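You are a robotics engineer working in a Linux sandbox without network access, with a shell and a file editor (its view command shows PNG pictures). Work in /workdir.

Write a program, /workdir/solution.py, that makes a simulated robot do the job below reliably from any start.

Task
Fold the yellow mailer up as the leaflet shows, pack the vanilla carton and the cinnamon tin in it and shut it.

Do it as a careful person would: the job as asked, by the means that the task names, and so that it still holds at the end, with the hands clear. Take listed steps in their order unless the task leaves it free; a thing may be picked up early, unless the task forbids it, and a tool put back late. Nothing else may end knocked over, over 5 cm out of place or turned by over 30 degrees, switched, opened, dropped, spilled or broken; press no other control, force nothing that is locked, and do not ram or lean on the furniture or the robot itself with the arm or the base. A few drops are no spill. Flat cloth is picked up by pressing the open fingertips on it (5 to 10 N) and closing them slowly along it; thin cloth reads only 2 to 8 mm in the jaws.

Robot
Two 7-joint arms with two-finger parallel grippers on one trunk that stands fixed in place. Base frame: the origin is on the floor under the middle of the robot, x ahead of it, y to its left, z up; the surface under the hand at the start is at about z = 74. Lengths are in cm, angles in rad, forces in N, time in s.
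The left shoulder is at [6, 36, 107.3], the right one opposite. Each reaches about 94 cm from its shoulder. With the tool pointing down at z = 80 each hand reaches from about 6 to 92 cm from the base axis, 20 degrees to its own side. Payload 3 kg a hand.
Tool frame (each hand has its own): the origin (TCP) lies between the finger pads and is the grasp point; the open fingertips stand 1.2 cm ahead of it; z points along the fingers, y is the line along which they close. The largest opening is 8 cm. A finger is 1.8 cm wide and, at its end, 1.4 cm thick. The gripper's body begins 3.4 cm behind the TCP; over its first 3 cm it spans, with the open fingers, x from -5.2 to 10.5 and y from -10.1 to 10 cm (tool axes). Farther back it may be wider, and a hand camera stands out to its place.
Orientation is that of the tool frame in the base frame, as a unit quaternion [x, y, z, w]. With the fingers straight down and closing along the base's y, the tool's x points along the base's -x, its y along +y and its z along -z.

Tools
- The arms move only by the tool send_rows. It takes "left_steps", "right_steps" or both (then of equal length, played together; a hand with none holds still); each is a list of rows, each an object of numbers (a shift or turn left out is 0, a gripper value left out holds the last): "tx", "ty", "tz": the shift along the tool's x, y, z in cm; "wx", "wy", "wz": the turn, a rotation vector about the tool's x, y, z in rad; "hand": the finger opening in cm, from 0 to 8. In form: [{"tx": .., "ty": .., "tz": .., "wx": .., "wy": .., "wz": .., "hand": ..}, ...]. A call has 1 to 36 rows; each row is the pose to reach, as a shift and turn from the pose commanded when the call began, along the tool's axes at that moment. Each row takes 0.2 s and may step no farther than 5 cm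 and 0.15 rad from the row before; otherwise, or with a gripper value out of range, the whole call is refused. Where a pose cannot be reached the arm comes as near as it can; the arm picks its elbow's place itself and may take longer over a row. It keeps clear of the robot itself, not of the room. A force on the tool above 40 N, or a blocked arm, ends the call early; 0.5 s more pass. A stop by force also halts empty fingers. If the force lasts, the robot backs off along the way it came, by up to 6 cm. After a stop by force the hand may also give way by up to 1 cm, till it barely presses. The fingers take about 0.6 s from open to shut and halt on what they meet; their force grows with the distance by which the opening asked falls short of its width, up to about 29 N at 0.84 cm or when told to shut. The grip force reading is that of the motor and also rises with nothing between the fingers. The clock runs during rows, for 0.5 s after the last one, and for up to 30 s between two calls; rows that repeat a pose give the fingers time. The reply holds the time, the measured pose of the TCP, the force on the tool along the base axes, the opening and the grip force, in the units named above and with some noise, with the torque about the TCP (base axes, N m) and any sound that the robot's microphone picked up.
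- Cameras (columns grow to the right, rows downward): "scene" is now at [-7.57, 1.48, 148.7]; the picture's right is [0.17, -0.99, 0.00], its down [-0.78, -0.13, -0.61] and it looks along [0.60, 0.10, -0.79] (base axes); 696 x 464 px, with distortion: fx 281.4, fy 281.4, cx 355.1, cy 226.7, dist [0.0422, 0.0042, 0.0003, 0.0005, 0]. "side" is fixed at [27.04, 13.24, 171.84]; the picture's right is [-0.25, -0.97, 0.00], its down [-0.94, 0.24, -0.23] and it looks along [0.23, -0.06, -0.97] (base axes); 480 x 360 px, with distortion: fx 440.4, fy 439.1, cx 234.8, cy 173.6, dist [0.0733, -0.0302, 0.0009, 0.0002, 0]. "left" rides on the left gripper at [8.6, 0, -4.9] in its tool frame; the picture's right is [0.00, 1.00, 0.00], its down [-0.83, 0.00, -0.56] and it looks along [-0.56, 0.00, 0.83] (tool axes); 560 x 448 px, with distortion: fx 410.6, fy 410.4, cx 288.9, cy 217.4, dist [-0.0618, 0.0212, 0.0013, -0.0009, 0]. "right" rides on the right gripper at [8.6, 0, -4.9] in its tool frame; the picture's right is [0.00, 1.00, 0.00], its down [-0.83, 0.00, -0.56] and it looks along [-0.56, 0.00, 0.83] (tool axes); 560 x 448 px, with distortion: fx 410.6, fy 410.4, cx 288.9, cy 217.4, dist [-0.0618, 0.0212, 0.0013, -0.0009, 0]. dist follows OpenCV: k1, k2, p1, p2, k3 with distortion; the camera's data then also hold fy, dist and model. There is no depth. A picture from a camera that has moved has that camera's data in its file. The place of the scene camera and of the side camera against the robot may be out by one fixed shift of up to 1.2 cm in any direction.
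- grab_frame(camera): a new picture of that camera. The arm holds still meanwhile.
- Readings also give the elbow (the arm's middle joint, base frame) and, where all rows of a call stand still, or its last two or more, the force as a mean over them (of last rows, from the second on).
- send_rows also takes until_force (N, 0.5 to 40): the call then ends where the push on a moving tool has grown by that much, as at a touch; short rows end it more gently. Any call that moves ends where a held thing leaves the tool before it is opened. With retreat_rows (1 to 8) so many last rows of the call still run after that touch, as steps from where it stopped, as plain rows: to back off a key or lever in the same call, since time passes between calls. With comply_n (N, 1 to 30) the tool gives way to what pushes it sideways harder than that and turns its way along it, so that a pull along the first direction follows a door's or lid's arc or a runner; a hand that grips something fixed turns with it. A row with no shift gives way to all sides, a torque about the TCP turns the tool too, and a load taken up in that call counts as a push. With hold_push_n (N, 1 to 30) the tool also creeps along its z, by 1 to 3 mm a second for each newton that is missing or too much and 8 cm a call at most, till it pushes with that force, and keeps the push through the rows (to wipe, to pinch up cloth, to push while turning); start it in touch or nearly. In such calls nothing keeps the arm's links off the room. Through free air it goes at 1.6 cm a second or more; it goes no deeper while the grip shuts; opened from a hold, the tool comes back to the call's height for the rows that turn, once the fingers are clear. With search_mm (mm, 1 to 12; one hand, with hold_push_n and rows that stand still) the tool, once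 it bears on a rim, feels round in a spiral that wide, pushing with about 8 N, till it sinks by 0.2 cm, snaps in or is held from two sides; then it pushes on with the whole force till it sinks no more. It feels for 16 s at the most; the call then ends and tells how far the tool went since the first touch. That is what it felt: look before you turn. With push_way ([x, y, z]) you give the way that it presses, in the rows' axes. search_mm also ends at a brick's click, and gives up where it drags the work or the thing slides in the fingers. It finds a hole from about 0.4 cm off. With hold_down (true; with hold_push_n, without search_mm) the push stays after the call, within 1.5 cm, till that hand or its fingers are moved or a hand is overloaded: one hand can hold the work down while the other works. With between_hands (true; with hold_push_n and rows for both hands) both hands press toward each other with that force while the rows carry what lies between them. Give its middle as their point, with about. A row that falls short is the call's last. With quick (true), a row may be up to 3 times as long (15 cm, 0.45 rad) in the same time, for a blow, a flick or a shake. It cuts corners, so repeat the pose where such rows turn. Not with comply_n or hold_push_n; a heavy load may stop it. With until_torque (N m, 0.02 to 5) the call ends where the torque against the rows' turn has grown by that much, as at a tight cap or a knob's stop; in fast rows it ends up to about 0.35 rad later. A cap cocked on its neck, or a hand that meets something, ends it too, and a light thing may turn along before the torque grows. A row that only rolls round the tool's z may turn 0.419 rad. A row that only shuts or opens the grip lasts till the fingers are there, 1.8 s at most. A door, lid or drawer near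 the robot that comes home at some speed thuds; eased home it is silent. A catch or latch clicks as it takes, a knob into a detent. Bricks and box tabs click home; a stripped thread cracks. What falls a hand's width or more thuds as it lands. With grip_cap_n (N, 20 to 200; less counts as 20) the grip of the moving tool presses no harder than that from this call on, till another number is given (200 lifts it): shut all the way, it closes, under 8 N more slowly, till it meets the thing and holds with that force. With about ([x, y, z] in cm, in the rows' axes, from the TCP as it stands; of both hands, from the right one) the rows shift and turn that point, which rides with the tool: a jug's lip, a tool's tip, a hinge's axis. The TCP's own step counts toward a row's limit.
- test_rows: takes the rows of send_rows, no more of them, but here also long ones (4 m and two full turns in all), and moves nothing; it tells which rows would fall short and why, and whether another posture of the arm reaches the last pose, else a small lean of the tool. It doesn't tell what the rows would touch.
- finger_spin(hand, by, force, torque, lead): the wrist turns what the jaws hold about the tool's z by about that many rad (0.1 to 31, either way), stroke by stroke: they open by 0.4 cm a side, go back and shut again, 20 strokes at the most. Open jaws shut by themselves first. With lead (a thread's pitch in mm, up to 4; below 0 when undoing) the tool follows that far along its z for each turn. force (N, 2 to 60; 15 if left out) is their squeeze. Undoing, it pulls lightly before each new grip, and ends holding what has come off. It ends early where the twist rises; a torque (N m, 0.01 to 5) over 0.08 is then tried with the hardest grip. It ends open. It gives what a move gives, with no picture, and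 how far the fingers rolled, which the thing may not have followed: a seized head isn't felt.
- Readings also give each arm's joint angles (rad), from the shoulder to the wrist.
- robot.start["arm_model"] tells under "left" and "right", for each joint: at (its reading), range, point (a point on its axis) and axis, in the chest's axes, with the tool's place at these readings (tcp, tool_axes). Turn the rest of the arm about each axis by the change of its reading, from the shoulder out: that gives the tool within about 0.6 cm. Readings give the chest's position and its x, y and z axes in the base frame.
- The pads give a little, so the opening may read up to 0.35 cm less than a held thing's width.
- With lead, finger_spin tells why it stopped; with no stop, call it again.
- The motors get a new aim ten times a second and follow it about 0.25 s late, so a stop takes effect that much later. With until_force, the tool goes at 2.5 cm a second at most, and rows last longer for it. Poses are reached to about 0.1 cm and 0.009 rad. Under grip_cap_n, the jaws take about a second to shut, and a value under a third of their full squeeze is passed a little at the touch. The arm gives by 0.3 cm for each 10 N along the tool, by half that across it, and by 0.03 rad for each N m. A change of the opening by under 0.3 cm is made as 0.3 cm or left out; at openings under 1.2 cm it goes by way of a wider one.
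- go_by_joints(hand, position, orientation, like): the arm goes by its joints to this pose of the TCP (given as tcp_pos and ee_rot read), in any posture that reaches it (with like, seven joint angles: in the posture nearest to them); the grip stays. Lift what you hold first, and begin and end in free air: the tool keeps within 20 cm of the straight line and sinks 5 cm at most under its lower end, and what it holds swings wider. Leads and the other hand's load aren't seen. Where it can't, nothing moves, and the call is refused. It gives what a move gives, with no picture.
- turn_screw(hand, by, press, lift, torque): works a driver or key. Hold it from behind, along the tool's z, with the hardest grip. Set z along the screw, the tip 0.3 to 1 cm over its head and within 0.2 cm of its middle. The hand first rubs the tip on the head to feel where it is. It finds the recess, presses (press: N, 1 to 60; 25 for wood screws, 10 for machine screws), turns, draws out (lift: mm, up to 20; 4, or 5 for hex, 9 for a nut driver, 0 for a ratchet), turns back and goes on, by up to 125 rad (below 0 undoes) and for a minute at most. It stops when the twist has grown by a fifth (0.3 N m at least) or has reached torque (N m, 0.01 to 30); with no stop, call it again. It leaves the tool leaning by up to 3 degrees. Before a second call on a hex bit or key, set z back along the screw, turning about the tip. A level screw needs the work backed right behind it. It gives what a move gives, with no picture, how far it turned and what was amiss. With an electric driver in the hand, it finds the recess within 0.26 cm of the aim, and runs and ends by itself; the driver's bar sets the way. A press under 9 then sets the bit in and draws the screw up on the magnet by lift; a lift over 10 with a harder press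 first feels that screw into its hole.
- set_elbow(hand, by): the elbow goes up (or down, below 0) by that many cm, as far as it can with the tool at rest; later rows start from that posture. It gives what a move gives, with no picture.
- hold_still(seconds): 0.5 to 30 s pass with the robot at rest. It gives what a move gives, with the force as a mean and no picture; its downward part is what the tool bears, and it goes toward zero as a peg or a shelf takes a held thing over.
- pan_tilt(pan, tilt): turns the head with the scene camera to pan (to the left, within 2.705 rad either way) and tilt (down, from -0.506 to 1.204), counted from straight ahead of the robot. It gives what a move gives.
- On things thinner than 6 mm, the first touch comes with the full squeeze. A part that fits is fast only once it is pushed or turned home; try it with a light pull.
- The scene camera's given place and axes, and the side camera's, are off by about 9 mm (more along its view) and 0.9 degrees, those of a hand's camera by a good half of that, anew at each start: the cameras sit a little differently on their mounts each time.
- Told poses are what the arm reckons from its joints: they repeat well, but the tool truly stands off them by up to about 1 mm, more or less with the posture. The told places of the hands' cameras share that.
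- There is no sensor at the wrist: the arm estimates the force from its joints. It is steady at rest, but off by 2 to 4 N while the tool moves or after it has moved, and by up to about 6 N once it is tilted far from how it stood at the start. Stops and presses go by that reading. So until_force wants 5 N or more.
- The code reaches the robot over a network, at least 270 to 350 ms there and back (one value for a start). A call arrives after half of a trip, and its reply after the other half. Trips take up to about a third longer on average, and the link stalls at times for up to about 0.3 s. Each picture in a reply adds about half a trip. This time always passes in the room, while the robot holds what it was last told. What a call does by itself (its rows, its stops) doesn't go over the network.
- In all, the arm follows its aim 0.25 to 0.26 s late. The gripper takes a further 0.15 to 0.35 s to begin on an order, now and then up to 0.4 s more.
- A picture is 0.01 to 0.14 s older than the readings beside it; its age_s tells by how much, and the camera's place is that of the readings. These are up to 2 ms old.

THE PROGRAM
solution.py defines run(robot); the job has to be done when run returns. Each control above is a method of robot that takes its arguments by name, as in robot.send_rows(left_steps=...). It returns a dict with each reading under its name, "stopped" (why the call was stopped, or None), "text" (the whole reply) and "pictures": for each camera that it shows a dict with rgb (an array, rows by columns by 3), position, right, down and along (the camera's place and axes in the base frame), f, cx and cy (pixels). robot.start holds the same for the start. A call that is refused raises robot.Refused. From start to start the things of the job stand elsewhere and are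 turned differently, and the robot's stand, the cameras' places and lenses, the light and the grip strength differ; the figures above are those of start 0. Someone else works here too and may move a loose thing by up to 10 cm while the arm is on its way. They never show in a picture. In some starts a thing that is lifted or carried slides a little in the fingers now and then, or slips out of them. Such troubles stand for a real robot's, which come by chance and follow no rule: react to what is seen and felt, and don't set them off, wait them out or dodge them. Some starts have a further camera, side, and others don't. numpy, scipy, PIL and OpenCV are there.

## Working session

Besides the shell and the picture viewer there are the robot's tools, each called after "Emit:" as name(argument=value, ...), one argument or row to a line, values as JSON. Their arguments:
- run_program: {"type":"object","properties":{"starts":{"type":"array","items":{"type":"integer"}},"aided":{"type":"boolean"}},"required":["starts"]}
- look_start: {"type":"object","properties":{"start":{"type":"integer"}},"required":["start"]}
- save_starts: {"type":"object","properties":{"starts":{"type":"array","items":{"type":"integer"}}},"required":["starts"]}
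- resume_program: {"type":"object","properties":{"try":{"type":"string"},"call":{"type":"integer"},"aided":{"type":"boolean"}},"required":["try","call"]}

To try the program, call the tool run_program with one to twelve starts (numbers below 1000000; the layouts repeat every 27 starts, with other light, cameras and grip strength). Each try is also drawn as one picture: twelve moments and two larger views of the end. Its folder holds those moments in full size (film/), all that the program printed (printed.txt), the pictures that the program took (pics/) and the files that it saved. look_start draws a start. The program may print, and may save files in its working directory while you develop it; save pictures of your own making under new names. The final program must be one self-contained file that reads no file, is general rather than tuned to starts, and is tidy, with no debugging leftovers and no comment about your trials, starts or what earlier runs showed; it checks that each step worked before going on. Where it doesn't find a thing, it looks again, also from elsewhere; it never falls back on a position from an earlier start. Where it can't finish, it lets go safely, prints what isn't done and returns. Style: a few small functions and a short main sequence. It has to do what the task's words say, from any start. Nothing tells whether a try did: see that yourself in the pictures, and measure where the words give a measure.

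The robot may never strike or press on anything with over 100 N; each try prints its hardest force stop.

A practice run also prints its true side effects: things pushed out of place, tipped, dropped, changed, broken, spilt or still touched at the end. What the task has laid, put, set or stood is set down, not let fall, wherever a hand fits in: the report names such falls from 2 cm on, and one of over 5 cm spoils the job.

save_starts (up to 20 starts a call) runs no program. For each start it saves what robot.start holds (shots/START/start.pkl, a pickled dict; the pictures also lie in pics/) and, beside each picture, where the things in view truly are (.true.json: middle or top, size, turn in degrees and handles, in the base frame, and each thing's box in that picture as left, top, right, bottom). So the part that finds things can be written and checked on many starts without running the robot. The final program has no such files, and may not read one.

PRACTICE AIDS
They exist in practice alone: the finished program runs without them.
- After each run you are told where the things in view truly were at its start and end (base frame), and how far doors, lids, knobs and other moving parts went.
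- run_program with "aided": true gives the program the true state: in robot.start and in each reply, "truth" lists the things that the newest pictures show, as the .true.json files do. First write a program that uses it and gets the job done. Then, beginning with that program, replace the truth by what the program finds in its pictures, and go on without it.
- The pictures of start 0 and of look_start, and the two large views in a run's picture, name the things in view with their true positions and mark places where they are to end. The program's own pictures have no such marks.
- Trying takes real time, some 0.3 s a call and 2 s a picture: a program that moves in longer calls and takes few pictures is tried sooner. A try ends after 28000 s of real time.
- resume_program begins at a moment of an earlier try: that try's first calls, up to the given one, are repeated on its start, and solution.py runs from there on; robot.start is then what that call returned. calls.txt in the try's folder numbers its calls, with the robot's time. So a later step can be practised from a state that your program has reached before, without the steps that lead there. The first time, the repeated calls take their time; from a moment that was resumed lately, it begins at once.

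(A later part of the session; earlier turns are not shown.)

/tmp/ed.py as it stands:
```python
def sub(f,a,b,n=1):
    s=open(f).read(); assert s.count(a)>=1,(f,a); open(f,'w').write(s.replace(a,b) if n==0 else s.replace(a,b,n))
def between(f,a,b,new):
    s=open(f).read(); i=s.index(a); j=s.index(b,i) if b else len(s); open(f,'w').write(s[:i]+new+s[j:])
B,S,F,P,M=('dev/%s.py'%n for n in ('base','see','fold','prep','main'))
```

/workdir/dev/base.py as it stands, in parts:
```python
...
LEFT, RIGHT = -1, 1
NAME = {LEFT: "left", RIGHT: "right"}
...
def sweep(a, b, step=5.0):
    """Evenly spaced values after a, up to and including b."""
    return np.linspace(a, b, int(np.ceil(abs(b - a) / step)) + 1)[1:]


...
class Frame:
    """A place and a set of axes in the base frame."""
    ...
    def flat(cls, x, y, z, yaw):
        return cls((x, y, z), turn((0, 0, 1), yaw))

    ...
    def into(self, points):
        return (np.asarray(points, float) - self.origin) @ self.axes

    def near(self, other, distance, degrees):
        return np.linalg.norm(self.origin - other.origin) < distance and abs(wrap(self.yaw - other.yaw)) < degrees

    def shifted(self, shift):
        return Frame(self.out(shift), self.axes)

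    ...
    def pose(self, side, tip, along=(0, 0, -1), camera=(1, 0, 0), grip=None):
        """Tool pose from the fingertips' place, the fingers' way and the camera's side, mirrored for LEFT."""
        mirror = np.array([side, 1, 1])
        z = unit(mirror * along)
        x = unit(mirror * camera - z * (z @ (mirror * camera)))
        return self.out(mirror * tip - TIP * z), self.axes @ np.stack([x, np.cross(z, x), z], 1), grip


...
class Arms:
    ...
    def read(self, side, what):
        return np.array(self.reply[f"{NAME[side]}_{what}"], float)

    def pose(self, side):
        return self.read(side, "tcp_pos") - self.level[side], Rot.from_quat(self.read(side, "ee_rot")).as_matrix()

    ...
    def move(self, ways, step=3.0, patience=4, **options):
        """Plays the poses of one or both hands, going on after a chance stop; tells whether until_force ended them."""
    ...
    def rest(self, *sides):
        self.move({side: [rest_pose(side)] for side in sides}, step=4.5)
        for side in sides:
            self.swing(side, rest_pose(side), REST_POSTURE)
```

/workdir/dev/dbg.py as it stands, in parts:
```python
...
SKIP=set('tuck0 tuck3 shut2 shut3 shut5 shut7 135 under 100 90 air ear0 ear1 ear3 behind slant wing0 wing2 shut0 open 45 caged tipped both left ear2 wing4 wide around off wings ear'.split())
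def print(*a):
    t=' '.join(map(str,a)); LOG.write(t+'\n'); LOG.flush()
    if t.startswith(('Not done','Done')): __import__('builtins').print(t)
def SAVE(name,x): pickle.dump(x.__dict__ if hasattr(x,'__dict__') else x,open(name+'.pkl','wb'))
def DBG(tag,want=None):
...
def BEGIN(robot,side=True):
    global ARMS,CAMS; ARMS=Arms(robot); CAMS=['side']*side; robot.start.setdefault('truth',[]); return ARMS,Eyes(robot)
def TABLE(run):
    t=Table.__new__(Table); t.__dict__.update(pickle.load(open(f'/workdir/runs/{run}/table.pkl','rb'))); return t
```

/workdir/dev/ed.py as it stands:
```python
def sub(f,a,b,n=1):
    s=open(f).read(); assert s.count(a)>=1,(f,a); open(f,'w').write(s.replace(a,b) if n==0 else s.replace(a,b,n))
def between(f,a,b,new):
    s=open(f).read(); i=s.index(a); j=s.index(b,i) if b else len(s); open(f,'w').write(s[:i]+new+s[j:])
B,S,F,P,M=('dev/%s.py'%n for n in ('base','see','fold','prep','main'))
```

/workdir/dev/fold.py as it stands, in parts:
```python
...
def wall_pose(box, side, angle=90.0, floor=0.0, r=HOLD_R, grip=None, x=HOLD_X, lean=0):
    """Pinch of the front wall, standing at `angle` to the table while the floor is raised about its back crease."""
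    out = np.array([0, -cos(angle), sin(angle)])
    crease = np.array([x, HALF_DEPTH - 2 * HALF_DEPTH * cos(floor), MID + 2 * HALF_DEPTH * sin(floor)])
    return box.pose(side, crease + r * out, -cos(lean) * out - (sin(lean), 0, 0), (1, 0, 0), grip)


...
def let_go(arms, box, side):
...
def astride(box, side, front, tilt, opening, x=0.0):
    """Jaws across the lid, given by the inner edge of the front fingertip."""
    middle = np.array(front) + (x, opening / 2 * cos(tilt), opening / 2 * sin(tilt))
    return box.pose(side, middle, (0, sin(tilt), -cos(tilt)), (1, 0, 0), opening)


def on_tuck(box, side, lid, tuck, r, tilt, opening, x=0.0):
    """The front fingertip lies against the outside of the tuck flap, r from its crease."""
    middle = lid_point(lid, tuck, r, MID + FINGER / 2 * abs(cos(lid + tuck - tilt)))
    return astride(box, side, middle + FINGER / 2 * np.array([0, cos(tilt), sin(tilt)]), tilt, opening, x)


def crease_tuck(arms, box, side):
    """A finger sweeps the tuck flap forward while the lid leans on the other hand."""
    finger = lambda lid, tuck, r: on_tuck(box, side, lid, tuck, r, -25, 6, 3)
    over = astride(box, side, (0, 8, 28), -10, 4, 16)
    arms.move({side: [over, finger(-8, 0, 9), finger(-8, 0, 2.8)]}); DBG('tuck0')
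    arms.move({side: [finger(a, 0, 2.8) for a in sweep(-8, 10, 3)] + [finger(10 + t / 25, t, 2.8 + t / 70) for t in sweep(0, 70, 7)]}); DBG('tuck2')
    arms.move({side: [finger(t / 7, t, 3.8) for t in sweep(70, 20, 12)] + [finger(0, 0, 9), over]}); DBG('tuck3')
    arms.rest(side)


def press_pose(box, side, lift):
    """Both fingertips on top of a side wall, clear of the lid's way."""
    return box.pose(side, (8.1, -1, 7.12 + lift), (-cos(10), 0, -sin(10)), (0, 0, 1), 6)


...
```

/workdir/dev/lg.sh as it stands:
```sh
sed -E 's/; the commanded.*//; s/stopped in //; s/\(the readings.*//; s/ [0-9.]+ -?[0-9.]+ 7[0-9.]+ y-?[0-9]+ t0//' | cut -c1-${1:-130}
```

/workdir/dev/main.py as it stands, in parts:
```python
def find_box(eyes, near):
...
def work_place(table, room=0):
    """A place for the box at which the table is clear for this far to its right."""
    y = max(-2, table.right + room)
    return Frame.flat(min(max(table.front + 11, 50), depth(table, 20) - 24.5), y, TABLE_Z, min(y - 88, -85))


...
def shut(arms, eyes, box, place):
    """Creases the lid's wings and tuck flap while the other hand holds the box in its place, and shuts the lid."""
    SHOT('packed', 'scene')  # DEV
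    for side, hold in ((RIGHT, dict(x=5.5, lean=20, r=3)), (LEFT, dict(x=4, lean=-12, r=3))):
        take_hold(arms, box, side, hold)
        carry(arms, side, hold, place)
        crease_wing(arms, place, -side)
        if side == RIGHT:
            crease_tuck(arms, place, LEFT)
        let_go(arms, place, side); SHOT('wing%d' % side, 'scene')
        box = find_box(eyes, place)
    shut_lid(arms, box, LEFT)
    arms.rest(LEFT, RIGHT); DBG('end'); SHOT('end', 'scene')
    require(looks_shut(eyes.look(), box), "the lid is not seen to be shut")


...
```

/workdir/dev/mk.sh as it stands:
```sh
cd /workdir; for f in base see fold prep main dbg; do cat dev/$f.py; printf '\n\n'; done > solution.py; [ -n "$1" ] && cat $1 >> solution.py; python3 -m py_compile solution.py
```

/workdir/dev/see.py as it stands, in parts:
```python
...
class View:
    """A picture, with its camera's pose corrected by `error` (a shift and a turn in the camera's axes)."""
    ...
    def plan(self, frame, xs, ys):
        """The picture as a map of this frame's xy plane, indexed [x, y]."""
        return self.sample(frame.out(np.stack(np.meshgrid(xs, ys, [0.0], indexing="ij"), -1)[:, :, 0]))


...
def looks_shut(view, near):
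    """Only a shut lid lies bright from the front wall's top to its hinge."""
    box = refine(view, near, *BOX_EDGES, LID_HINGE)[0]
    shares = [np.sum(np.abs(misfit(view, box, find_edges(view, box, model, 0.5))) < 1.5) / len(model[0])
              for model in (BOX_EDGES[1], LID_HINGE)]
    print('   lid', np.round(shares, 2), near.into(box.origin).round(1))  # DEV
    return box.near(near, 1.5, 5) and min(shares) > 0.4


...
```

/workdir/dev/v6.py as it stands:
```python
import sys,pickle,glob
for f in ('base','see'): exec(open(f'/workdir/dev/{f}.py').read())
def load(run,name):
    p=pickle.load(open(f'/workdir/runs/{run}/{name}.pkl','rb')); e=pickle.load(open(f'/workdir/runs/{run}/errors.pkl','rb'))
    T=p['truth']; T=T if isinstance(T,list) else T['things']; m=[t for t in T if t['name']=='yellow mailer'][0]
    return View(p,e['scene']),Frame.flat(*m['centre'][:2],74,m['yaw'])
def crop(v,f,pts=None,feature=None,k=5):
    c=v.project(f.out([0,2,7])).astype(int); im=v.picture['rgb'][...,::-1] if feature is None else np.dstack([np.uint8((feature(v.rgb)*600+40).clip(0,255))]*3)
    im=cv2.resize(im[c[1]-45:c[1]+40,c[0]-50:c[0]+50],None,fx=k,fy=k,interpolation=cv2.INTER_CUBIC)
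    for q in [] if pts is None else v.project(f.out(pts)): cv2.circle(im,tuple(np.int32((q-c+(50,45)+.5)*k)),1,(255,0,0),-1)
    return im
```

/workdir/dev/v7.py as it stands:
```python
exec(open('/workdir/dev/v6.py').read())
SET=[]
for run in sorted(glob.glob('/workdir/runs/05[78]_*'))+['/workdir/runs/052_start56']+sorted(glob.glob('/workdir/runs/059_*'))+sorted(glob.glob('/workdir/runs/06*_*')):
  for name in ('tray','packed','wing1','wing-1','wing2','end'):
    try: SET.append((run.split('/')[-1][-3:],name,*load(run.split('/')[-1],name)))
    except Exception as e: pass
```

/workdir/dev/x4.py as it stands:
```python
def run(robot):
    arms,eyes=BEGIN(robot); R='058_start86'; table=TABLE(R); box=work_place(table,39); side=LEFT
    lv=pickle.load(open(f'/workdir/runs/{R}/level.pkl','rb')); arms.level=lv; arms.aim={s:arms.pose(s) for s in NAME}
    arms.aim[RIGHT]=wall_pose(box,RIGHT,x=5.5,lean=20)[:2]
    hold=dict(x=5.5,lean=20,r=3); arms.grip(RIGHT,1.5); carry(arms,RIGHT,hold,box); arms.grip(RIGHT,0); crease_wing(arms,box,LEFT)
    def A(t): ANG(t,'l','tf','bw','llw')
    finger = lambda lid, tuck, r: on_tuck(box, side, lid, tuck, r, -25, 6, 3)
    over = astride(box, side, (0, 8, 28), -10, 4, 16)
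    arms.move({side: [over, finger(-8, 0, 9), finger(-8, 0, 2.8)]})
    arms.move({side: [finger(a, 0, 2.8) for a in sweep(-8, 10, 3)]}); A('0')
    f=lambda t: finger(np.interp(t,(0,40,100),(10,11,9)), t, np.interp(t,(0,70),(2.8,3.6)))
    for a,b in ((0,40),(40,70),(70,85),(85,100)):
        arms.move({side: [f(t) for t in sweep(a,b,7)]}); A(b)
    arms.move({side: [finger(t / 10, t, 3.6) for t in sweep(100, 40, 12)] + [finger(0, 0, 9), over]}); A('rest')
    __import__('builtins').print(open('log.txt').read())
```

Emit:
resume_program(
  try="058_start86",
  call=281,
  aided=true,
)

```text
start 86: the program ran to its end; ended at 637 s after 24 calls; force stops 0; side effects: gift mailer front is still touched; picture: runs/067_start86/film.png
truly, at the start (base frame, cm): yellow mailer middle [59.1, 6.5, 74.1], turned -97.0 degrees; vanilla carton middle [61.3, 35.0, 74.8], turned 34.0 degrees; yellow mailer inside top [59.5, 6.5, 74.3], turned -97.0 degrees; cinnamon tin middle [63.1, -29.1, 74.8], turned -57.0 degrees; yellow mailer left inner wall middle [61.2, 24.7, 74.1], turned to 0.0 degrees (shut 90.0, open 0.0); yellow mailer left wall top middle [60.8, 21.5, 74.1], turned to 0.0 degrees (shut 90.0, open 0.0); yellow mailer right inner wall middle [56.9, -11.7, 74.1], turned to 0.0 degrees (shut 90.0, open 0.0); yellow mailer left outer wall middle [60.4, 18.2, 74.1], turned to -0.0 degrees (shut 90.0, open 0.0); yellow mailer right wall top middle [57.3, -8.5, 74.1], turned to 0.0 degrees (shut 90.0, open 0.0); yellow mailer left front ear middle [52.2, 18.3, 74.1], turned to -0.0 degrees (shut 90.0, open 0.0); yellow mailer right outer wall middle [57.7, -5.2, 74.1], turned to -0.0 degrees (shut 90.0, open 0.0); shredding drum middle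 [62.5, -39.5, 79.5], turned -90.0 degrees; yellow mailer right back ear middle [66.0, -5.2, 74.1], turned to 0.0 degrees (shut 90.0, open 0.0); yellow mailer left back ear middle [68.5, 16.4, 74.1], turned to 0.0 degrees (shut 90.0, open 0.0); yellow mailer right front ear middle [49.6, -3.3, 74.1], turned to -0.0 degrees (shut 90.0, open 0.0); grater housing middle [72.5, -39.0, 79.0], turned -90.0 degrees
truly, at the end (base frame, cm): yellow mailer middle [54.8, 4.6, 74.2], turned -85.0 degrees; vanilla carton middle [76.9, 25.0, 74.8], turned 0.0 degrees; yellow mailer inside top [55.2, 4.6, 74.3], turned -85.0 degrees; cinnamon tin middle [76.6, -23.1, 74.8], turned -180.0 degrees; yellow mailer right outer wall middle [55.5, -4.3, 77.2], turned to 89.5 degrees (shut 90.0, open 0.0); yellow mailer front wall middle [49.4, 4.1, 77.1], turned to 90.3 degrees (shut 90.0, open 0.0); yellow mailer back wall middle [60.2, 5.0, 77.2], turned to 89.8 degrees (shut 90.0, open 0.0); yellow mailer right lid wing middle [60.5, -4.8, 85.4], turned to 0.9 degrees (shut 90.0, open 0.0); yellow mailer lid middle [59.7, 5.0, 85.3], turned to 5.3 degrees (shut 90.0, open 0.0); yellow mailer left front ear middle [51.1, 12.8, 77.0], turned to 89.5 degrees (shut 90.0, open 0.0); yellow mailer left inner wall middle [54.1, 12.7, 77.2], turned to 95.2 degrees (shut 90.0, open 0.0); yellow mailer left wall top middle [54.1, 13.1, 80.1], turned to 84.1 degrees (shut 90.0, open 0.0); yellow mailer left outer wall middle [54.0, 13.4, 77.1], turned to 89.6 degrees (shut 90.0, open 0.0); yellow mailer left back ear middle [57.1, 13.3, 77.0], turned to 89.5 degrees (shut 90.0, open 0.0); yellow mailer left lid wing middle [57.0, 12.1, 85.1], turned to 102.0 degrees (shut 90.0, open 0.0);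 yellow mailer tuck flap middle [57.6, 4.9, 92.5], turned to 34.4 degrees (shut 90.0, open 0.0)
truly, parts that move: yellow mailer left inner wall turns from 90 (shut) to 0 (open) degrees: 0 at the start, 0 to 109.2 on the way, 95.2 at the end; yellow mailer left wall top turns from 90 (shut) to 0 (open) degrees: 0 at the start, 0 to 99.2 on the way, 84.1 at the end; yellow mailer right inner wall turns from 90 (shut) to 0 (open) degrees: 0 at the start, 0 to 109.5 on the way, 91.8 at the end; yellow mailer left outer wall turns from 90 (shut) to 0 (open) degrees: -0 at the start, -2.4 to 90.4 on the way, 89.6 at the end; yellow mailer right wall top turns from 90 (shut) to 0 (open) degrees: 0 at the start, 0 to 99 on the way, 87.5 at the end; yellow mailer left front ear turns from 90 (shut) to 0 (open) degrees: -0 at the start, -1.3 to 165.8 on the way, 89.5 at the end; yellow mailer right outer wall turns from 90 (shut) to 0 (open) degrees: -0 at the start, -2.1 to 90.4 on the way, 89.5 at the end; yellow mailer right back ear turns from 90 (shut) to 0 (open) degrees: 0 at the start, 0 to 152.6 on the way, 89.5 at the end
606 wing3 54.8 4.6 74.2 y-85 t1 bw=89.4 fw=90.1 lbe=90 llw=172 lwt=84 rbe=90 rfe=90 riw=92 row=90 rwt=88 L -1,3,-1 0.7 R -1,0,0 0.29 
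0 l=7.8 tf=4.7 bw=90.2 llw=102.0 L 2,0,1 5.98 R -2,-1,0 0.29
40 l=12.3 tf=34.9 bw=87.8 llw=102.0 L 7,2,1 5.92 R -8,-2,1 0.29
70 l=12.6 tf=54.8 bw=87.7 llw=102.0 L 10,7,10 5.94 R -10,-4,1 0.29
85 l=13.5 tf=61.7 bw=87.4 llw=102.0 L 12,7,17 5.95 R -9,-4,1 0.3
100 l=15.8 tf=65.4 bw=86.9 llw=102.0 L 10,9,27 6.03 R -7,-5,1 0.3
rest l=5.3 tf=None bw=89.8 llw=None L -1,1,0 4.02 R -1,0,2 0.29
```

```bash
cd /workdir; ls runs/067_start86 runs/067_start86/film runs/067_start86/pics | head -60
```

```text
runs/067_start86:
calls.txt
film
film.png
log.txt
pics
printed.txt
solution.py

runs/067_start86/film:
00_0s.png
01_29s.png
02_66s.png
03_94s.png
04_119s.png
05_151s.png
06_216s.png
07_276s.png
08_343s.png
09_429s.png
10_598s.png
11_637s.png

runs/067_start86/pics:
335_side.json
335_side.png
341_side.json
341_side.png
343_side.json
343_side.png
345_side.json
345_side.png
348_side.json
348_side.png
350_side.json
350_side.png
352_side.json
352_side.png
353_scene.json
353_scene.png
```

```bash
cd /workdir; python3 - <<'EOF'
import cv2,numpy as np
ims=[cv2.imread(f'runs/067_start86/pics/{n}_side.png') for n in (345,350)]
print(ims[0].shape)
cv2.imwrite('v/a.png',np.hstack([cv2.resize(i,None,fx=1.5,fy=1.5) for i in ims]))
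EOF
sed -n 1,60p dev/sim.py | cut -c1-170; ls dev; cat dev/loc.py
```

```text
(360, 480, 3)
"""My own rough model of the mailer and two floating hands, for designing motions."""
import numpy as np, mujoco, cv2, pickle, sys
from scipy.spatial import ConvexHull
from scipy.spatial.transform import Rotation as Rot
sys.path.insert(0,'/workdir/dev'); import kin
T=0.14
def mir(P,sx,sy=1): return [(x*sx,y*sy) for x,y in P]
def rectp(x0,x1,y0,y1): return [(x0,y0),(x1,y0),(x1,y1),(x0,y1)]
EAR=[(8.5,5.72),(13.2,5.72),(13.5,6.0),(13.5,9.8),(11,11.1),(8.5,11.15)]
WING=[(7.7,11.5),(8.6,11.7),(10,12.5),(11.5,14),(12.4,15.3),(12.8,16.5),(12.8,19.3),(7.7,21.25)]
TUCK=[(-7.3,21.78),(7.3,21.78),(7.3,25),(6.7,26.4),(5.3,27),(-5.3,27),(-6.7,26.4),(-7.3,25)]
PAN={'floor':(None,None,None,rectp(-8.82,8.82,-5.39,5.39),0),
 'front wall':('floor',(0,-5.4),(-1,0,0),rectp(-8.48,8.48,-11.3,-5.41),17),
 'back wall':('floor',(0,5.4),(1,0,0),rectp(-8.48,8.48,5.41,11.3),17),
 'lid':('back wall',(0,11.31),(1,0,0),rectp(-7.68,7.68,11.32,21.76),15.4),
 'tuck flap':('lid',(0,21.77),(1,0,0),TUCK,14.6)}
for n,s in (('left',-1),('right',1)):
    ax=(0,-s,0)
    PAN[n+' front ear']=('front wall',(8.49*s,0),ax,mir(EAR,s,-1),5.4)
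    PAN[n+' back ear']=('back wall',(8.49*s,0),ax,mir(EAR,s),5.4)
    PAN[n+' lid wing']=('lid',(7.69*s,0),ax,mir(WING,s),9.8)
    PAN[n+' outer wall']=('floor',(8.83*s,0),ax,mir(rectp(8.84,14.72,-5.55,5.55),s),11)
    PAN[n+' wall top']=(n+' outer wall',(14.734*s,0),ax,mir(rectp(14.74,15.4,-5.15,5.15),s),10.3)
    PAN[n+' inner wall']=(n+' wall top',(15.413*s,0),ax,mir([(15.42,-5.1),(21.15,-4.9),(21.15,4.9),(15.42,5.1)],s),10.2)
def box(x0,x1,y0,y1,z0,z1): return [(x,y,z) for x in (x0,x1) for y in (y0,y1) for z in (z0,z1)]
def ring(r,z0,z1,cx=0): return [(cx+r*np.cos(a),r*np.sin(a),z) for a in np.arange(12)*np.pi/6 for z in (z0,z1)]
HAND={'body':box(-1.5,1.5,-9.3,9.3,-3.6,-3.7)+box(-2.8,2.8,-10.2,10.2,-6,-11),'bb':box(-5.2,-2.8,-1.8,1.8,-4.8,-8.8),
 'cam':[(x,y,z) for x,z in ((7.3,-6.2),(9.3,-4.7),(10.9,-7),(9,-8.5)) for y in (-1.8,1.8)],
 'arm':[(x,y,z) for x,z in ((3,-8.4),(3,-9.4),(8.3,-7.5),(8,-6.6)) for y in (-.6,.6)],'wrist':ring(4.5,-11.5,-24)}
FING={'pad':box(-.9,.9,0,1.4,-.6,1.2),'sl':box(-1,1,.05,1.4,-.6,-.61)+box(-1.05,1.05,1.2,2.65,-2.6,-3.7)}
def fmt(v): return ' '.join('%g'%x for x in np.ravel(v))
class Sim:
    class Refused(Exception): pass
    def __init__(s,x=44.9,y=-6.1,yaw=-90,edge=38.5,mu=0.55,K=0.0118,items=(),rev=45):
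        s.rev=np.radians(rev); s.meshes={}
        def geom(n,V,extra):
            V=s.meshes[n]=np.array(V,float)/100
            if len(V)==8 and all(len(set(V[:,k].round(6)))==2 for k in range(3)): return f'<geom name="{n}" type="box" pos="{fmt(V.mean(0))}" size="{fmt(np.ptp(V,axis=0)/
            return f'<geom name="{n}" type="mesh" mesh="{n}" {extra}/>'
        def body(n):
            par,piv,ax,P,L=PAN[n]; V=[(a,b,z) for a,b in P for z in (-T,T)]
            j='<freejoint name="free"/>' if par is None else f'<joint name="{n}" pos="{piv[0]/100} {piv[1]/100} 0" axis="{fmt(ax)}" stiffness="{K*L}" damping="{K*L*0.02}"
            pos='' if par else f'pos="{x/100} {y/100} {(74+T)/100}" euler="0 0 {yaw}"'
            return f'<body name="{n}" {pos}>{j}'+geom(n,V,f'density="160" friction="{mu}"')+''.join(body(c) for c in PAN if PAN[c][0]==n)+'</body>'
        w=body('floor')+geom('table',box(edge,edge+60,-70,45,70,74),f'friction="{mu}"'); act=eq=''
        for n,(a,b,c),p,yw,m in items:
            w+=f'<body name="{n}" pos="{p[0]/100} {p[1]/100} {(74+c/2)/100}" euler="0 0 {yw}"><freejoint/>'+geom(n,box(-a/2,a/2,-b/2,b/2,-c/2,c/2),f'mass="{m}" friction="
        for h,hy in (('left',.35),('right',-.35)):
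            w+=f'<body name="{h}m" mocap="true" pos="0.55 {hy} 1.05" quat="0 0 1 0"><site name="{h}m"/></body><body name="{h}" pos="0.55 {hy} 1.05" quat="0 0 1 0" gravcom
            w+=''.join(geom(h+':'+n,V,'friction=".5"') for n,V in HAND.items())
            for f,sg in (('p',1),('n',-1)):
                w+=f'<body name="{h}{f}" gravcomp="1"><joint name="{h}{f}" type="slide" axis="0 {sg} 0" range="-.002 .041" damping="60"/><inertial pos="0 0 0" mass=".1" d
                w+=''.join(geom(h+':'+n+f,np.array(V)*[1,sg,1],f'friction="{1.0 if n=="pad" else .5}" condim="4"') for n,V in FING.items())+'</body>'
                act+=f'<position name="{h}{f}" joint="{h}{f}" kp="7000" forcerange="-29 29"/>'
            w+='</body>'; eq+=f'<joint joint1="{h}p" joint2="{h}n" solref=".003 1"/>'
            for i,(k,d) in enumerate(((6600,160),(6600,160),(3300,115),(33,1.1),(33,1.1),(33,1.1))):
                act+=f'<position name="{h}{i}" site="{h}" refsite="{h}m" gear="{fmt(np.eye(6)[i])}" kp="{k}" kv="{d}"/>'
        assets=''.join(f'<mesh name="{n}" vertex="{fmt(V)}" inertia="convex"/>' for n,V in s.meshes.items())
        ex=''.join(f'<exclude body1="floor" body2="{n} inner wall"/><exclude body1="{n} outer wall" body2="{n} inner wall"/>' for n in ('left','right'))
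        s.m=mujoco.MjModel.from_xml_string(f'<mujoco><option timestep=".001" integrator="implicitfast" cone="elliptic" impratio="10" noslip_iterations="3"><flag multiccd=
a.st
avg.npy
b.st
base.py
c.st
cal.pkl
d.st
dbg.py
dry.py
e1.py
ed.py
f.sh
fold.py
good_051.py
k1.py
k2.py
k3.py
k4.py
k5.py
k6.py
kd.py
kin.py
lg.sh
lib0.py
lib1.py
loc.py
main.py
mk.sh
prep.py
room.py
see.py
sim.py
sw.py
t1.py
t2.py
t3.py
t4.py
t5.py
tables.pkl
v1.py
v2.py
v3.py
v4.py
v5.py
v6.py
v7.py
viz.py
vt.py
x1.py
x2.py
x3.py
x4.py
import sys; sys.path.insert(0,'/workdir/dev')
from sim import *
for f in ('base','fold'): exec(open(f'/workdir/dev/{f}.py').read())
S=None; arms=None; SNAP=True
def DBG(tag):
    T=S.truth(); m=T[0]; r=S.reply()
    print(tag,m['centre'],m['yaw'],m['tilt'],{''.join(w[0] for w in t['name'].split()[2:]):round(t['now']) for t in T if abs(t.get('now',0))>2},'L',r['left_contact_force'],r['left_gripper_width'],'R',r['right_contact_force'],r['right_gripper_width'],*S.locked); S.report()
    if SNAP: S.snap(tag)
def begin(load=None,**kw):
    global S,arms
    S=Sim(**kw)
    if load: S.load(f'/workdir/dev/{load}.st')
    arms=Arms(S)
    for s in NAME: arms.aim[s]=S.aim(NAME[s])
    return S,arms
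```

View /workdir/v/a.png

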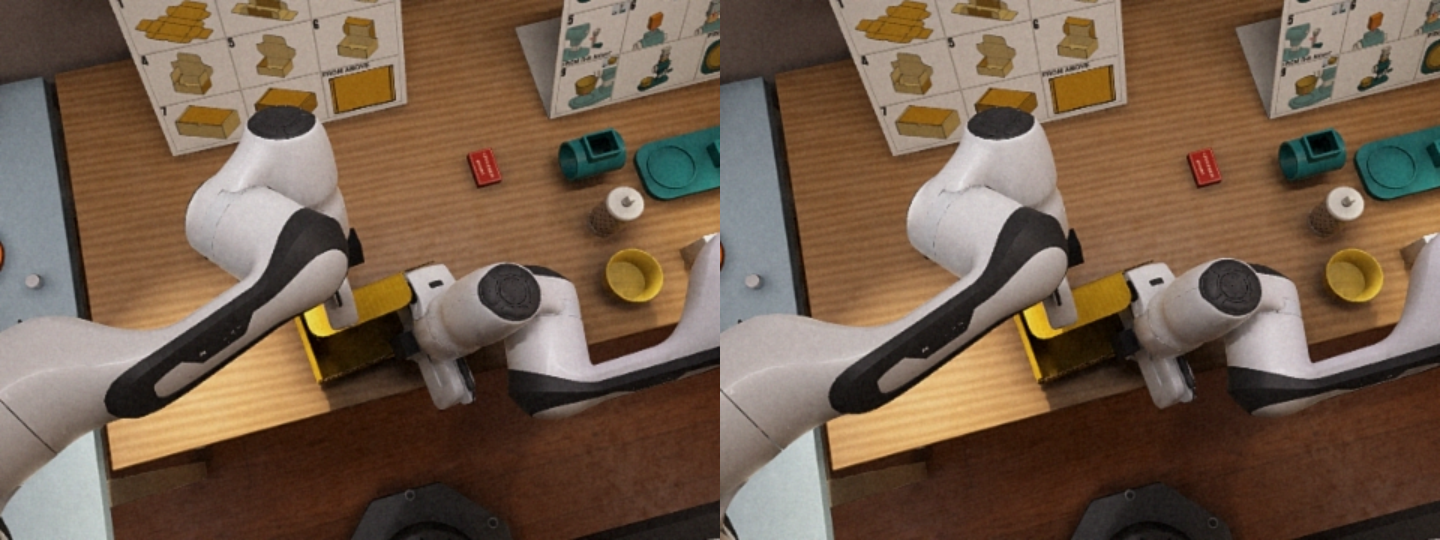

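```bash
cd /workdir; sed -i 's/hold=dict(x=5.5,lean=20,r=3)/hold=dict(x=5.0,lean=28,r=3.1)/' dev/x4.py; sh dev/mk.sh dev/x4.py
```

```text
(no output)
```

Emit:
resume_program(
  try="058_start86",
  call=281,
  aided=true,
)

```text
start 86: the program ran to its end; ended at 633 s after 23 calls; force stops 0; side effects: gift mailer front is still touched; picture: runs/068_start86/film.png
truly, at the start (base frame, cm): yellow mailer middle [59.1, 6.5, 74.1], turned -97.0 degrees; vanilla carton middle [61.3, 35.0, 74.8], turned 34.0 degrees; yellow mailer inside top [59.5, 6.5, 74.3], turned -97.0 degrees; cinnamon tin middle [63.1, -29.1, 74.8], turned -57.0 degrees; yellow mailer left inner wall middle [61.2, 24.7, 74.1], turned to 0.0 degrees (shut 90.0, open 0.0); yellow mailer left wall top middle [60.8, 21.5, 74.1], turned to 0.0 degrees (shut 90.0, open 0.0); yellow mailer right inner wall middle [56.9, -11.7, 74.1], turned to 0.0 degrees (shut 90.0, open 0.0); yellow mailer left outer wall middle [60.4, 18.2, 74.1], turned to -0.0 degrees (shut 90.0, open 0.0); yellow mailer right wall top middle [57.3, -8.5, 74.1], turned to 0.0 degrees (shut 90.0, open 0.0); yellow mailer left front ear middle [52.2, 18.3, 74.1], turned to -0.0 degrees (shut 90.0, open 0.0); yellow mailer right outer wall middle [57.7, -5.2, 74.1], turned to -0.0 degrees (shut 90.0, open 0.0); shredding drum middle [62.5, -39.5, 79.5], turned -90.0 degrees; yellow mailer right back ear middle [66.0, -5.2, 74.1], turned to 0.0 degrees (shut 90.0, open 0.0); yellow mailer left back ear middle [68.5, 16.4, 74.1], turned to 0.0 degrees (shut 90.0, open 0.0); yellow mailer right front ear middle [49.6, -3.3, 74.1], turned to -0.0 degrees (shut 90.0, open 0.0); grater housing middle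 [72.5, -39.0, 79.0], turned -90.0 degrees
truly, at the end (base frame, cm): yellow mailer middle [54.7, 4.6, 74.2], turned -85.0 degrees; vanilla carton middle [76.9, 25.0, 74.8], turned 0.0 degrees; yellow mailer inside top [55.1, 4.6, 74.3], turned -85.0 degrees; cinnamon tin middle [76.6, -23.1, 74.8], turned -180.0 degrees; yellow mailer front wall middle [49.4, 4.1, 77.1], turned to 90.4 degrees (shut 90.0, open 0.0); yellow mailer right outer wall middle [55.5, -4.2, 77.1], turned to 89.5 degrees (shut 90.0, open 0.0); yellow mailer back wall middle [60.1, 5.1, 77.1], turned to 89.7 degrees (shut 90.0, open 0.0); yellow mailer right lid wing middle [60.6, -4.8, 85.3], turned to -1.5 degrees (shut 90.0, open 0.0); yellow mailer lid middle [59.7, 5.0, 85.3], turned to 5.3 degrees (shut 90.0, open 0.0); yellow mailer left inner wall middle [54.0, 12.7, 77.3], turned to 95.2 degrees (shut 90.0, open 0.0); yellow mailer left wall top middle [54.0, 13.1, 80.1], turned to 84.1 degrees (shut 90.0, open 0.0); yellow mailer left outer wall middle [54.0, 13.4, 77.2], turned to 89.6 degrees (shut 90.0, open 0.0); yellow mailer tuck flap middle [57.2, 4.8, 92.0], turned to 48.7 degrees (shut 90.0, open 0.0); yellow mailer left lid wing middle [56.9, 12.2, 85.2], turned to 97.2 degrees (shut 90.0, open 0.0); yellow dish middle [52.0, -39.0, 76.1], turned -90.0 degrees; shredding drum middle [62.5, -39.5, 79.5], turned -90.0 degrees
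truly, parts that move: yellow mailer left inner wall turns from 90 (shut) to 0 (open) degrees: 0 at the start, 0 to 95.2 on the way, 95.2 at the end; yellow mailer left wall top turns from 90 (shut) to 0 (open) degrees: 0 at the start, 0 to 84.1 on the way, 84.1 at the end; yellow mailer right inner wall turns from 90 (shut) to 0 (open) degrees: 0 at the start, 0 to 0 on the way, 0 at the end; yellow mailer left outer wall turns from 90 (shut) to 0 (open) degrees: -0 at the start, -0 to 89.6 on the way, 89.6 at the end; yellow mailer right wall top turns from 90 (shut) to 0 (open) degrees: 0 at the start, 0 to 0 on the way, 0 at the end; yellow mailer left front ear turns from 90 (shut) to 0 (open) degrees: -0 at the start, -0 to -0 on the way, -0 at the end; yellow mailer right outer wall turns from 90 (shut) to 0 (open) degrees: -0 at the start, -0 to 89.5 on the way, 89.5 at the end; yellow mailer right back ear turns from 90 (shut) to 0 (open) degrees: 0 at the start, 0 to 0 on the way, 0 at the end
602 wing3 54.8 4.6 74.2 y-85 t0 bw=89.4 fw=90.3 liw=95 llw=172 low=90 lwt=84 row=90 L 0,4,-1 0.64 R 0,-2,2 0.29 
0 l=8.0 tf=4.7 bw=90.2 llw=97.2 L 3,0,0 6.02 R -3,-1,2 0.29
40 l=12.6 tf=32.8 bw=87.8 llw=97.2 L 8,2,1 5.95 R -8,-3,2 0.29
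70 l=12.8 tf=61.5 bw=87.7 llw=97.2 L 7,1,6 6.0 R -6,-2,2 0.29
85 l=12.4 tf=77.4 bw=88.2 llw=97.2 L 3,1,4 6.03 R -4,0,2 0.29
100 l=12.4 tf=94.4 bw=88.3 llw=97.2 L 2,0,6 6.06 R -4,0,2 0.29
rest l=5.3 tf=48.7 bw=89.7 llw=97.2 L 1,0,-1 4.03 R -1,0,0 0.29
```

```bash
cd /workdir; cat > /tmp/e2.py <<'EOF'
exec(open('dev/ed.py').read())
between(F,'def crease_tuck','def press_pose','''def crease_tuck(arms, box, side):
    """A finger sweeps the tuck flap forward while the lid leans on the other hand."""
    def finger(lid, tuck, r=None):
        return on_tuck(box, side, lid, tuck, r or np.interp(tuck, (0, 70), (2.8, 3.6)), -25, 6, 3)
    over = astride(box, side, (0, 8, 28), -10, 4, 16)
    arms.move({side: [over, finger(-8, 0, 9), finger(-8, 0)]}); DBG('tuck0')
    arms.move({side: [finger(a, 0) for a in sweep(-8, 10, 3)] + [finger(10, t) for t in sweep(0, 100, 7)]}); DBG('tuck2')
    arms.move({side: [finger(t / 10, t) for t in sweep(100, 40, 12)] + [finger(0, 0, 9), over]}); DBG('tuck3')
    arms.rest(side)


''')
sub(M,'(RIGHT, dict(x=5.5, lean=20, r=3))','(RIGHT, dict(x=5, lean=28, r=3.1))')
EOF
python3 /tmp/e2.py; cat > dev/x4.py <<'EOF'
def run(robot):
    arms,eyes=BEGIN(robot); R='058_start86'; table=TABLE(R); box=work_place(table,39); side=LEFT
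    lv=pickle.load(open(f'/workdir/runs/{R}/level.pkl','rb')); arms.level=lv; arms.aim={s:arms.pose(s) for s in NAME}
    eyes.errors=pickle.load(open(f'/workdir/runs/{R}/errors.pkl','rb')); SAVE('errors',eyes.errors)
    arms.aim[RIGHT]=wall_pose(box,RIGHT,x=5.5,lean=20)[:2]
    SKIP.difference_update('around wide wing2 shut0 tuck3'.split())
    let_go(arms,box,RIGHT)
    try: shut(arms,eyes,find_box(eyes,box),box)
    except GiveUp as e: print('Not done',e)
EOF
sh dev/mk.sh dev/x4.py
```

```text
(no output)
```

Emit:
resume_program(
  try="058_start86",
  call=281,
  aided=true,
)

```text
start 86: the program ran to its end; ended at 782 s after 92 calls; force stops 0; side effects: none; picture: runs/069_start86/film.png
truly, at the start (base frame, cm): yellow mailer middle [59.1, 6.5, 74.1], turned -97.0 degrees; vanilla carton middle [61.3, 35.0, 74.8], turned 34.0 degrees; yellow mailer inside top [59.5, 6.5, 74.3], turned -97.0 degrees; cinnamon tin middle [63.1, -29.1, 74.8], turned -57.0 degrees; yellow mailer left inner wall middle [61.2, 24.7, 74.1], turned to 0.0 degrees (shut 90.0, open 0.0); yellow mailer left wall top middle [60.8, 21.5, 74.1], turned to 0.0 degrees (shut 90.0, open 0.0); yellow mailer right inner wall middle [56.9, -11.7, 74.1], turned to 0.0 degrees (shut 90.0, open 0.0); yellow mailer left outer wall middle [60.4, 18.2, 74.1], turned to -0.0 degrees (shut 90.0, open 0.0); yellow mailer right wall top middle [57.3, -8.5, 74.1], turned to 0.0 degrees (shut 90.0, open 0.0); yellow mailer left front ear middle [52.2, 18.3, 74.1], turned to -0.0 degrees (shut 90.0, open 0.0); yellow mailer right outer wall middle [57.7, -5.2, 74.1], turned to -0.0 degrees (shut 90.0, open 0.0); shredding drum middle [62.5, -39.5, 79.5], turned -90.0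 degrees; yellow mailer right back ear middle [66.0, -5.2, 74.1], turned to 0.0 degrees (shut 90.0, open 0.0); yellow mailer left back ear middle [68.5, 16.4, 74.1], turned to 0.0 degrees (shut 90.0, open 0.0); yellow mailer right front ear middle [49.6, -3.3, 74.1], turned to -0.0 degrees (shut 90.0, open 0.0); grater housing middle [72.5, -39.0, 79.0], turned -90.0 degrees
truly, at the end (base frame, cm): vanilla carton middle [76.9, 25.0, 74.8], turned 0.0 degrees; cinnamon tin middle [76.6, -23.1, 74.8], turned -180.0 degrees; shredding drum middle [62.5, -39.5, 79.5], turned -90.0 degrees; grater housing middle [72.5, -39.0, 79.0], turned -90.0 degrees; yellow dish middle [52.0, -39.0, 76.1], turned -90.0 degrees; grater column middle [53.5, -51.0, 77.7], turned -90.0 degrees; hinge pin middle [65.7, 56.5, 74.8], turned -90.0 degrees; cheddar chunk middle [53.5, -60.0, 76.1], turned -90.0 degrees; grater base middle [68.5, -58.0, 76.0], turned -90.0 degrees; heat dial middle [75.5, 53.5, 74.8], turned -90.0 degrees; yellow mailer left wall top middle [53.2, 13.0, 80.1], turned to 84.1 degrees (shut 90.0, open 0.0); yellow mailer left outer wall middle [53.2, 13.3, 77.1], turned to 89.6 degrees (shut 90.0, open 0.0); yellow mailer left inner wall middle [53.3, 12.6, 77.2], turned to 95.2 degrees (shut 90.0, open 0.0); drip tray middle [66.7, 66.0, 75.0], turned -90.0 degrees; feed chute middle [53.5, -69.0, 77.0], turned -90.0 degrees; leaflet middle [92.4, -58.0, 87.3], turned -90.0 degrees
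truly, parts that move: yellow mailer left inner wall turns from 90 (shut) to 0 (open) degrees: 0 at the start, 0 to 95.2 on the way, 95.2 at the end; yellow mailer left wall top turns from 90 (shut) to 0 (open) degrees: 0 at the start, 0 to 84.1 on the way, 84.1 at the end; yellow mailer right inner wall turns from 90 (shut) to 0 (open) degrees: 0 at the start, 0 to 91.8 on the way, 86.4 at the end; yellow mailer left outer wall turns from 90 (shut) to 0 (open) degrees: -0 at the start, -0 to 89.6 on the way, 89.6 at the end; yellow mailer right wall top turns from 90 (shut) to 0 (open) degrees: 0 at the start, 0 to 94.1 on the way, 92.9 at the end; yellow mailer left front ear turns from 90 (shut) to 0 (open) degrees: -0 at the start, -0 to -0 on the way, -0 at the end; yellow mailer right outer wall turns from 90 (shut) to 0 (open) degrees: -0 at the start, -0 to 89.6 on the way, 89.5 at the end; yellow mailer right back ear turns from 90 (shut) to 0 (open) degrees: 0 at the start, 0 to 0 on the way, 0 at the end
```

```bash
cd /workdir; cat runs/069_start86/log.txt | sh dev/lg.sh 140
```

```text
588 wide err -0.10 -0.04 yaw 0.0 bw=89.5 fw=90.4 l=4 liw=95 low=90 lwt=84 row=90 L -1,1,1 3.04 R -3,0,0 8.0 
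592 up err -0.10 -0.04 yaw 0.0 riw=92 rwt=88 L 0,1,1 3.04 R -2,-1,1 8.0 
   box [ 0.05 -0.11] 0.2 share 0.95 cover 0.00 0.00
600 found err -0.06 -0.15 yaw -0.2  L 1,0,-1 3.04 R 0,0,0 8.0 
610 around err -0.06 -0.15 yaw -0.2  L -1,0,1 3.04 R -2,-2,2 8.0 
615 taken err -0.04 0.05 yaw -0.2  L -1,0,1 3.04 R -1,-2,2 0.29 
627 wing2 54.8 4.6 74.2 y-85 t1 fw=89.8 llw=149 L 0,4,-2 2.32 R -2,-2,1 0.29 
632 wing3 54.8 4.6 74.2 y-85 t1 llw=172 L -2,5,-1 0.66 R -1,-2,1 0.29 
651 tuck2 bw=88.2 l=13 llw=98 tf=95 L 2,2,6 5.97 R -4,-1,1 0.29 
655 tuck3 bw=89.6 l=5 tf=49 L -1,0,0 3.97 R 0,0,2 0.29 
663 wide err -0.10 0.06 yaw 0.0  L 0,-1,0 3.97 R -2,0,1 7.95 
667 up err -0.10 0.06 yaw 0.0  L -2,0,-2 3.97 R 0,-1,0 7.95 
   box [ 0.1  -0.03] 1.1 share 0.86 cover 0.00 0.00
675 found err 0.01 0.03 yaw -1.1  L 1,0,0 3.97 R -1,1,1 7.95 
685 around err 0.01 0.03 yaw -1.1  L -1,0,0 7.95 R -1,-1,0 7.95 
690 taken err -0.09 0.04 yaw -0.1  L -2,0,1 0.29 R -1,-1,0 7.95 
701 wing2 bw=88.8 l=2 rlw=147 tf=42 L 0,1,0 0.29 R -3,-4,0 2.34 
710 wing3 bw=89.5 rlw=172 L 0,1,1 0.29 R -3,-5,1 0.69 
723 wide err -0.10 0.06 yaw 0.0 rlw=102 L 1,1,0 7.98 R 1,1,0 3.18 
726 up err -0.10 0.06 yaw 0.0  L -1,-2,-1 7.98 R 0,0,1 3.18 
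   box [ 0.09 -0.01] 1.0 share 0.85 cover 0.00 0.00
734 found err -0.01 0.05 yaw -1.0  L -1,1,0 7.98 R 2,1,0 3.18 
744 press riw=87 rwt=93 L 1,-1,1 7.98 R -1,-1,18 5.98 
750 shut0 rwt=94 L 0,0,0 4.19 R -1,-1,16 5.98 
754 shut1 bw=90.4 l=18 tf=112 L -2,3,5 4.22 R -1,0,16 6.0 
762 shut4 bw=91.2 l=65 L -3,2,4 4.98 R -1,0,15 5.98 
772 shut6 l=88 rwt=93 tf=92 L 0,2,3 7.58 R -2,-3,0 5.98 
780 end  L -2,0,1 7.58 R 0,0,2 5.98 
   lid [0.86 1.  ] [ 0.1 -0.5  0. ]
```

```bash
cd /workdir; cat > /tmp/v8.py <<'EOF'
exec(open('/workdir/dev/v6.py').read())
ims=[]
for run in ('058_start86','069_start86','058_start83','058_start85','058_start88','058_start104'):
    try: v,f=load(run,'end')
    except Exception as e:
        p=pickle.load(open(f'/workdir/runs/{run}/end.pkl','rb')); e=pickle.load(open(f'/workdir/runs/{run}/errors.pkl','rb')); v=View(p,e['scene']); f=Frame.flat(53.9,4.6,74,-85)
    ims.append(crop(v,f,k=4))
cv2.imwrite('v/a.png',np.vstack([np.hstack(ims[:3]),np.hstack(ims[3:])]))
EOF
python3 /tmp/v8.py; grep -h "lid turns" runs/058_start8[358]/*.txt | head -3; ls runs/058_start83
```

```text
calls.txt
end.pkl
errors.pkl
film
film.png
level.pkl
log.txt
packed.pkl
pics
printed.txt
solution.py
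table.pkl
tray.pkl
wing-1.pkl
wing1.pkl
```

View /workdir/v/a.png

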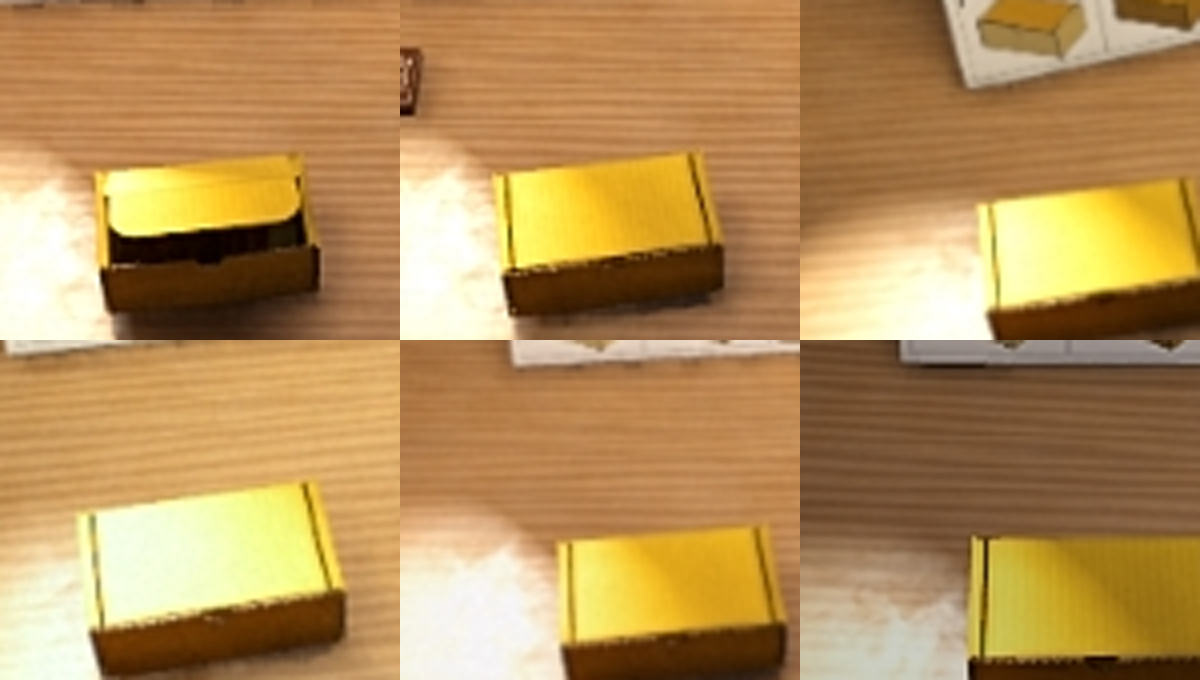

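```bash
cd /workdir; cat > /tmp/e3.py <<'EOF'
exec(open('dev/ed.py').read())
sub(S,'''    print('   lid', np.round(shares, 2), near.into(box.origin).round(1))  # DEV
    return box.near(near, 1.5, 5) and min(shares) > 0.4''','''    light = view.plan(box.shifted((0, 0, 6.1)), np.arange(-6, 6.1, 0.25), np.arange(-4, 4.1, 0.25))[..., 1]
    print('   lid', np.round(shares, 2), near.into(box.origin).round(1), np.percentile(light, 10) / np.median(light))  # DEV
    return box.near(near, 1.5, 5) and min(shares) > 0.4 and np.percentile(light, 10) > 0.3 * np.median(light)''')
EOF
python3 /tmp/e3.py; cat > /tmp/v8.py <<'EOF'
exec(open('/workdir/dev/v7.py').read())
for r,n,v,f in SET:
    if n=='end': print(r,looks_shut(v,f))
EOF
python3 /tmp/v8.py; for s in 84 91; do echo == $s; grep -n -A22 " tray " runs/058_start$s/log.txt | sh dev/lg.sh 150; done; grep -l "left the tool" runs/05*/log.txt | head -30
```

```text
   lid [1.   0.95] [0.8 0.  0. ] 0.97114176
t55 True
   lid [1. 1.] [-0.   0.1  0. ] 0.9920415
t85 True
   lid [0.77 1.  ] [-0.1 -0.1  0. ] 0.024860507
t86 False
   lid [1. 1.] [-0.  -0.1  0. ] 0.7524045
t56 True
   lid [0.91 1.  ] [0.  0.1 0. ] 0.8965605
t86 True
== 84
74:599 tray err -0.20 0.00 yaw 0.0  L 1,-1,-1 3.04 R 0,1,2 7.96 
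75-   box [ 0.09 -0.31] 0.4 share 0.65 cover 0.00 0.00
76-599 found err -0.11 -0.31 yaw -0.4  L 1,-1,-1 3.04 R 0,1,2 7.96 
77-   item vanilla carton 0.63 0.21 0.065 [71.88 24.97 74.  ] 90.0
78-   pick vanilla carton -90.0 0.0 2.88
79-  ! 618.0  ['row 18 (left hand): the held thing left the tool
80-   box [0.06 0.01] -0.3 share 0.68 cover 0.00 0.00
81-629 found err -0.05 -0.29 yaw -0.1  L -1,-1,0 8.0 R 0,0,-1 7.96  [vanilla]
82-   item vanilla carton 0.64 0.06 0.012 [50.36  9.72 74.  ] 90.0
83-   box [-6.35  0.26] 5.6 share 0.82 cover 0.00 0.00
84-657 found err -0.11 -0.25 yaw 0.3  L -2,1,-2 8.0 R 1,1,0 7.96  [vanilla]
85-   item vanilla carton 0.41 0.22 0.007 [ 57.26 -13.81  74.  ] 28.0
86-   item vanilla carton 0.45 0.19 0.023 [45.11 -7.41 74.  ] 6.0
87-  ! 672.6  ['row 20 (left hand): the force on the tool passed its limit at 50 N 
88-  ! 674.2  ['row 4 (left hand): the force on the tool passed its limit at 59 N 
89-Not done: pack the vanilla carton, pack the cinnamon tin, shut the mailer (a hand is blocked).
== 91
74:579 tray err -0.25 -0.03 yaw 0.0  L -1,0,-1 3.04 R 0,1,-1 8.01 
75-   box [ 0.11 -0.19] 0.3 share 0.66 cover 0.00 0.00
76-579 found err -0.14 -0.21 yaw -0.3  L -1,0,-1 3.04 R 0,1,-1 8.01 
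77-   item vanilla carton 0.5 0.14 0.047 [77.55 25.03 74.  ] 88.0
78-   pick vanilla carton -92.0 0.0 2.89
79-  ! 600.5  ['row 7 (left hand): the held thing left the tool
80-  ! 602.3  ["row 4 (left hand): the force on the tool changed by as much as was asked
81-602 lowered 51.5 -5.9 74.9 y-84 t7 bw=90.1 L -1,-1,-1 0.0 R -1,0,0 8.01  [vanilla]
82-   box [-8.8   4.08] -4.7 share 0.66 cover 0.00 0.01
83-613 found err 0.14 0.86 yaw 0.4  L -1,0,-1 8.01 R -1,1,0 8.01 
84-   item vanilla carton 0.68 0.1 0.034 [54.15  7.56 74.  ] 94.0
85-   box [-0.79  0.01] 0.9 share 0.66 cover 0.00 0.00
86-638 found err 0.06 0.85 yaw -0.5  L 0,0,-1 7.94 R 0,1,0 8.01  [vanilla]
87-   item vanilla carton 0.57 0.12 0.007 [55.34 -1.35 74.  ] 178.0
88-   item vanilla carton 0.62 0.12 0.007 [55.42 -4.78 74.  ] 2.0
89-   item vanilla carton 0.48 0.14 0.008 [55.61 -1.17 74.  ] 178.0
90-   item vanilla carton 0.62 0.16 0.016 [46.66 -1.77 74.  ] 2.0
91-  ! 661.8  ['row 19 (left hand): the force on the tool passed its limit at 57 N 
92-  ! 663.4  ['row 4 (left hand): the force on the tool passed its limit at 56 N 
93-Not done: pack the vanilla carton, pack the cinnamon tin, shut the mailer (a hand is blocked).
runs/051_start33/log.txt
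runs/051_start49/log.txt
runs/052_start55/log.txt
runs/052_start57/log.txt
runs/052_start59/log.txt
runs/052_start62/log.txt
runs/052_start67/log.txt
runs/052_start73/log.txt
runs/052_start77/log.txt
runs/052_start80/log.txt
runs/053_start55/log.txt
runs/054_start55/log.txt
runs/055_start55/log.txt
runs/056_start55/log.txt
runs/057_start55/log.txt
runs/058_start100/log.txt
runs/058_start104/log.txt
runs/058_start107/log.txt
runs/058_start83/log.txt
runs/058_start84/log.txt
runs/058_start85/log.txt
runs/058_start86/log.txt
runs/058_start88/log.txt
runs/058_start89/log.txt
runs/058_start91/log.txt
```

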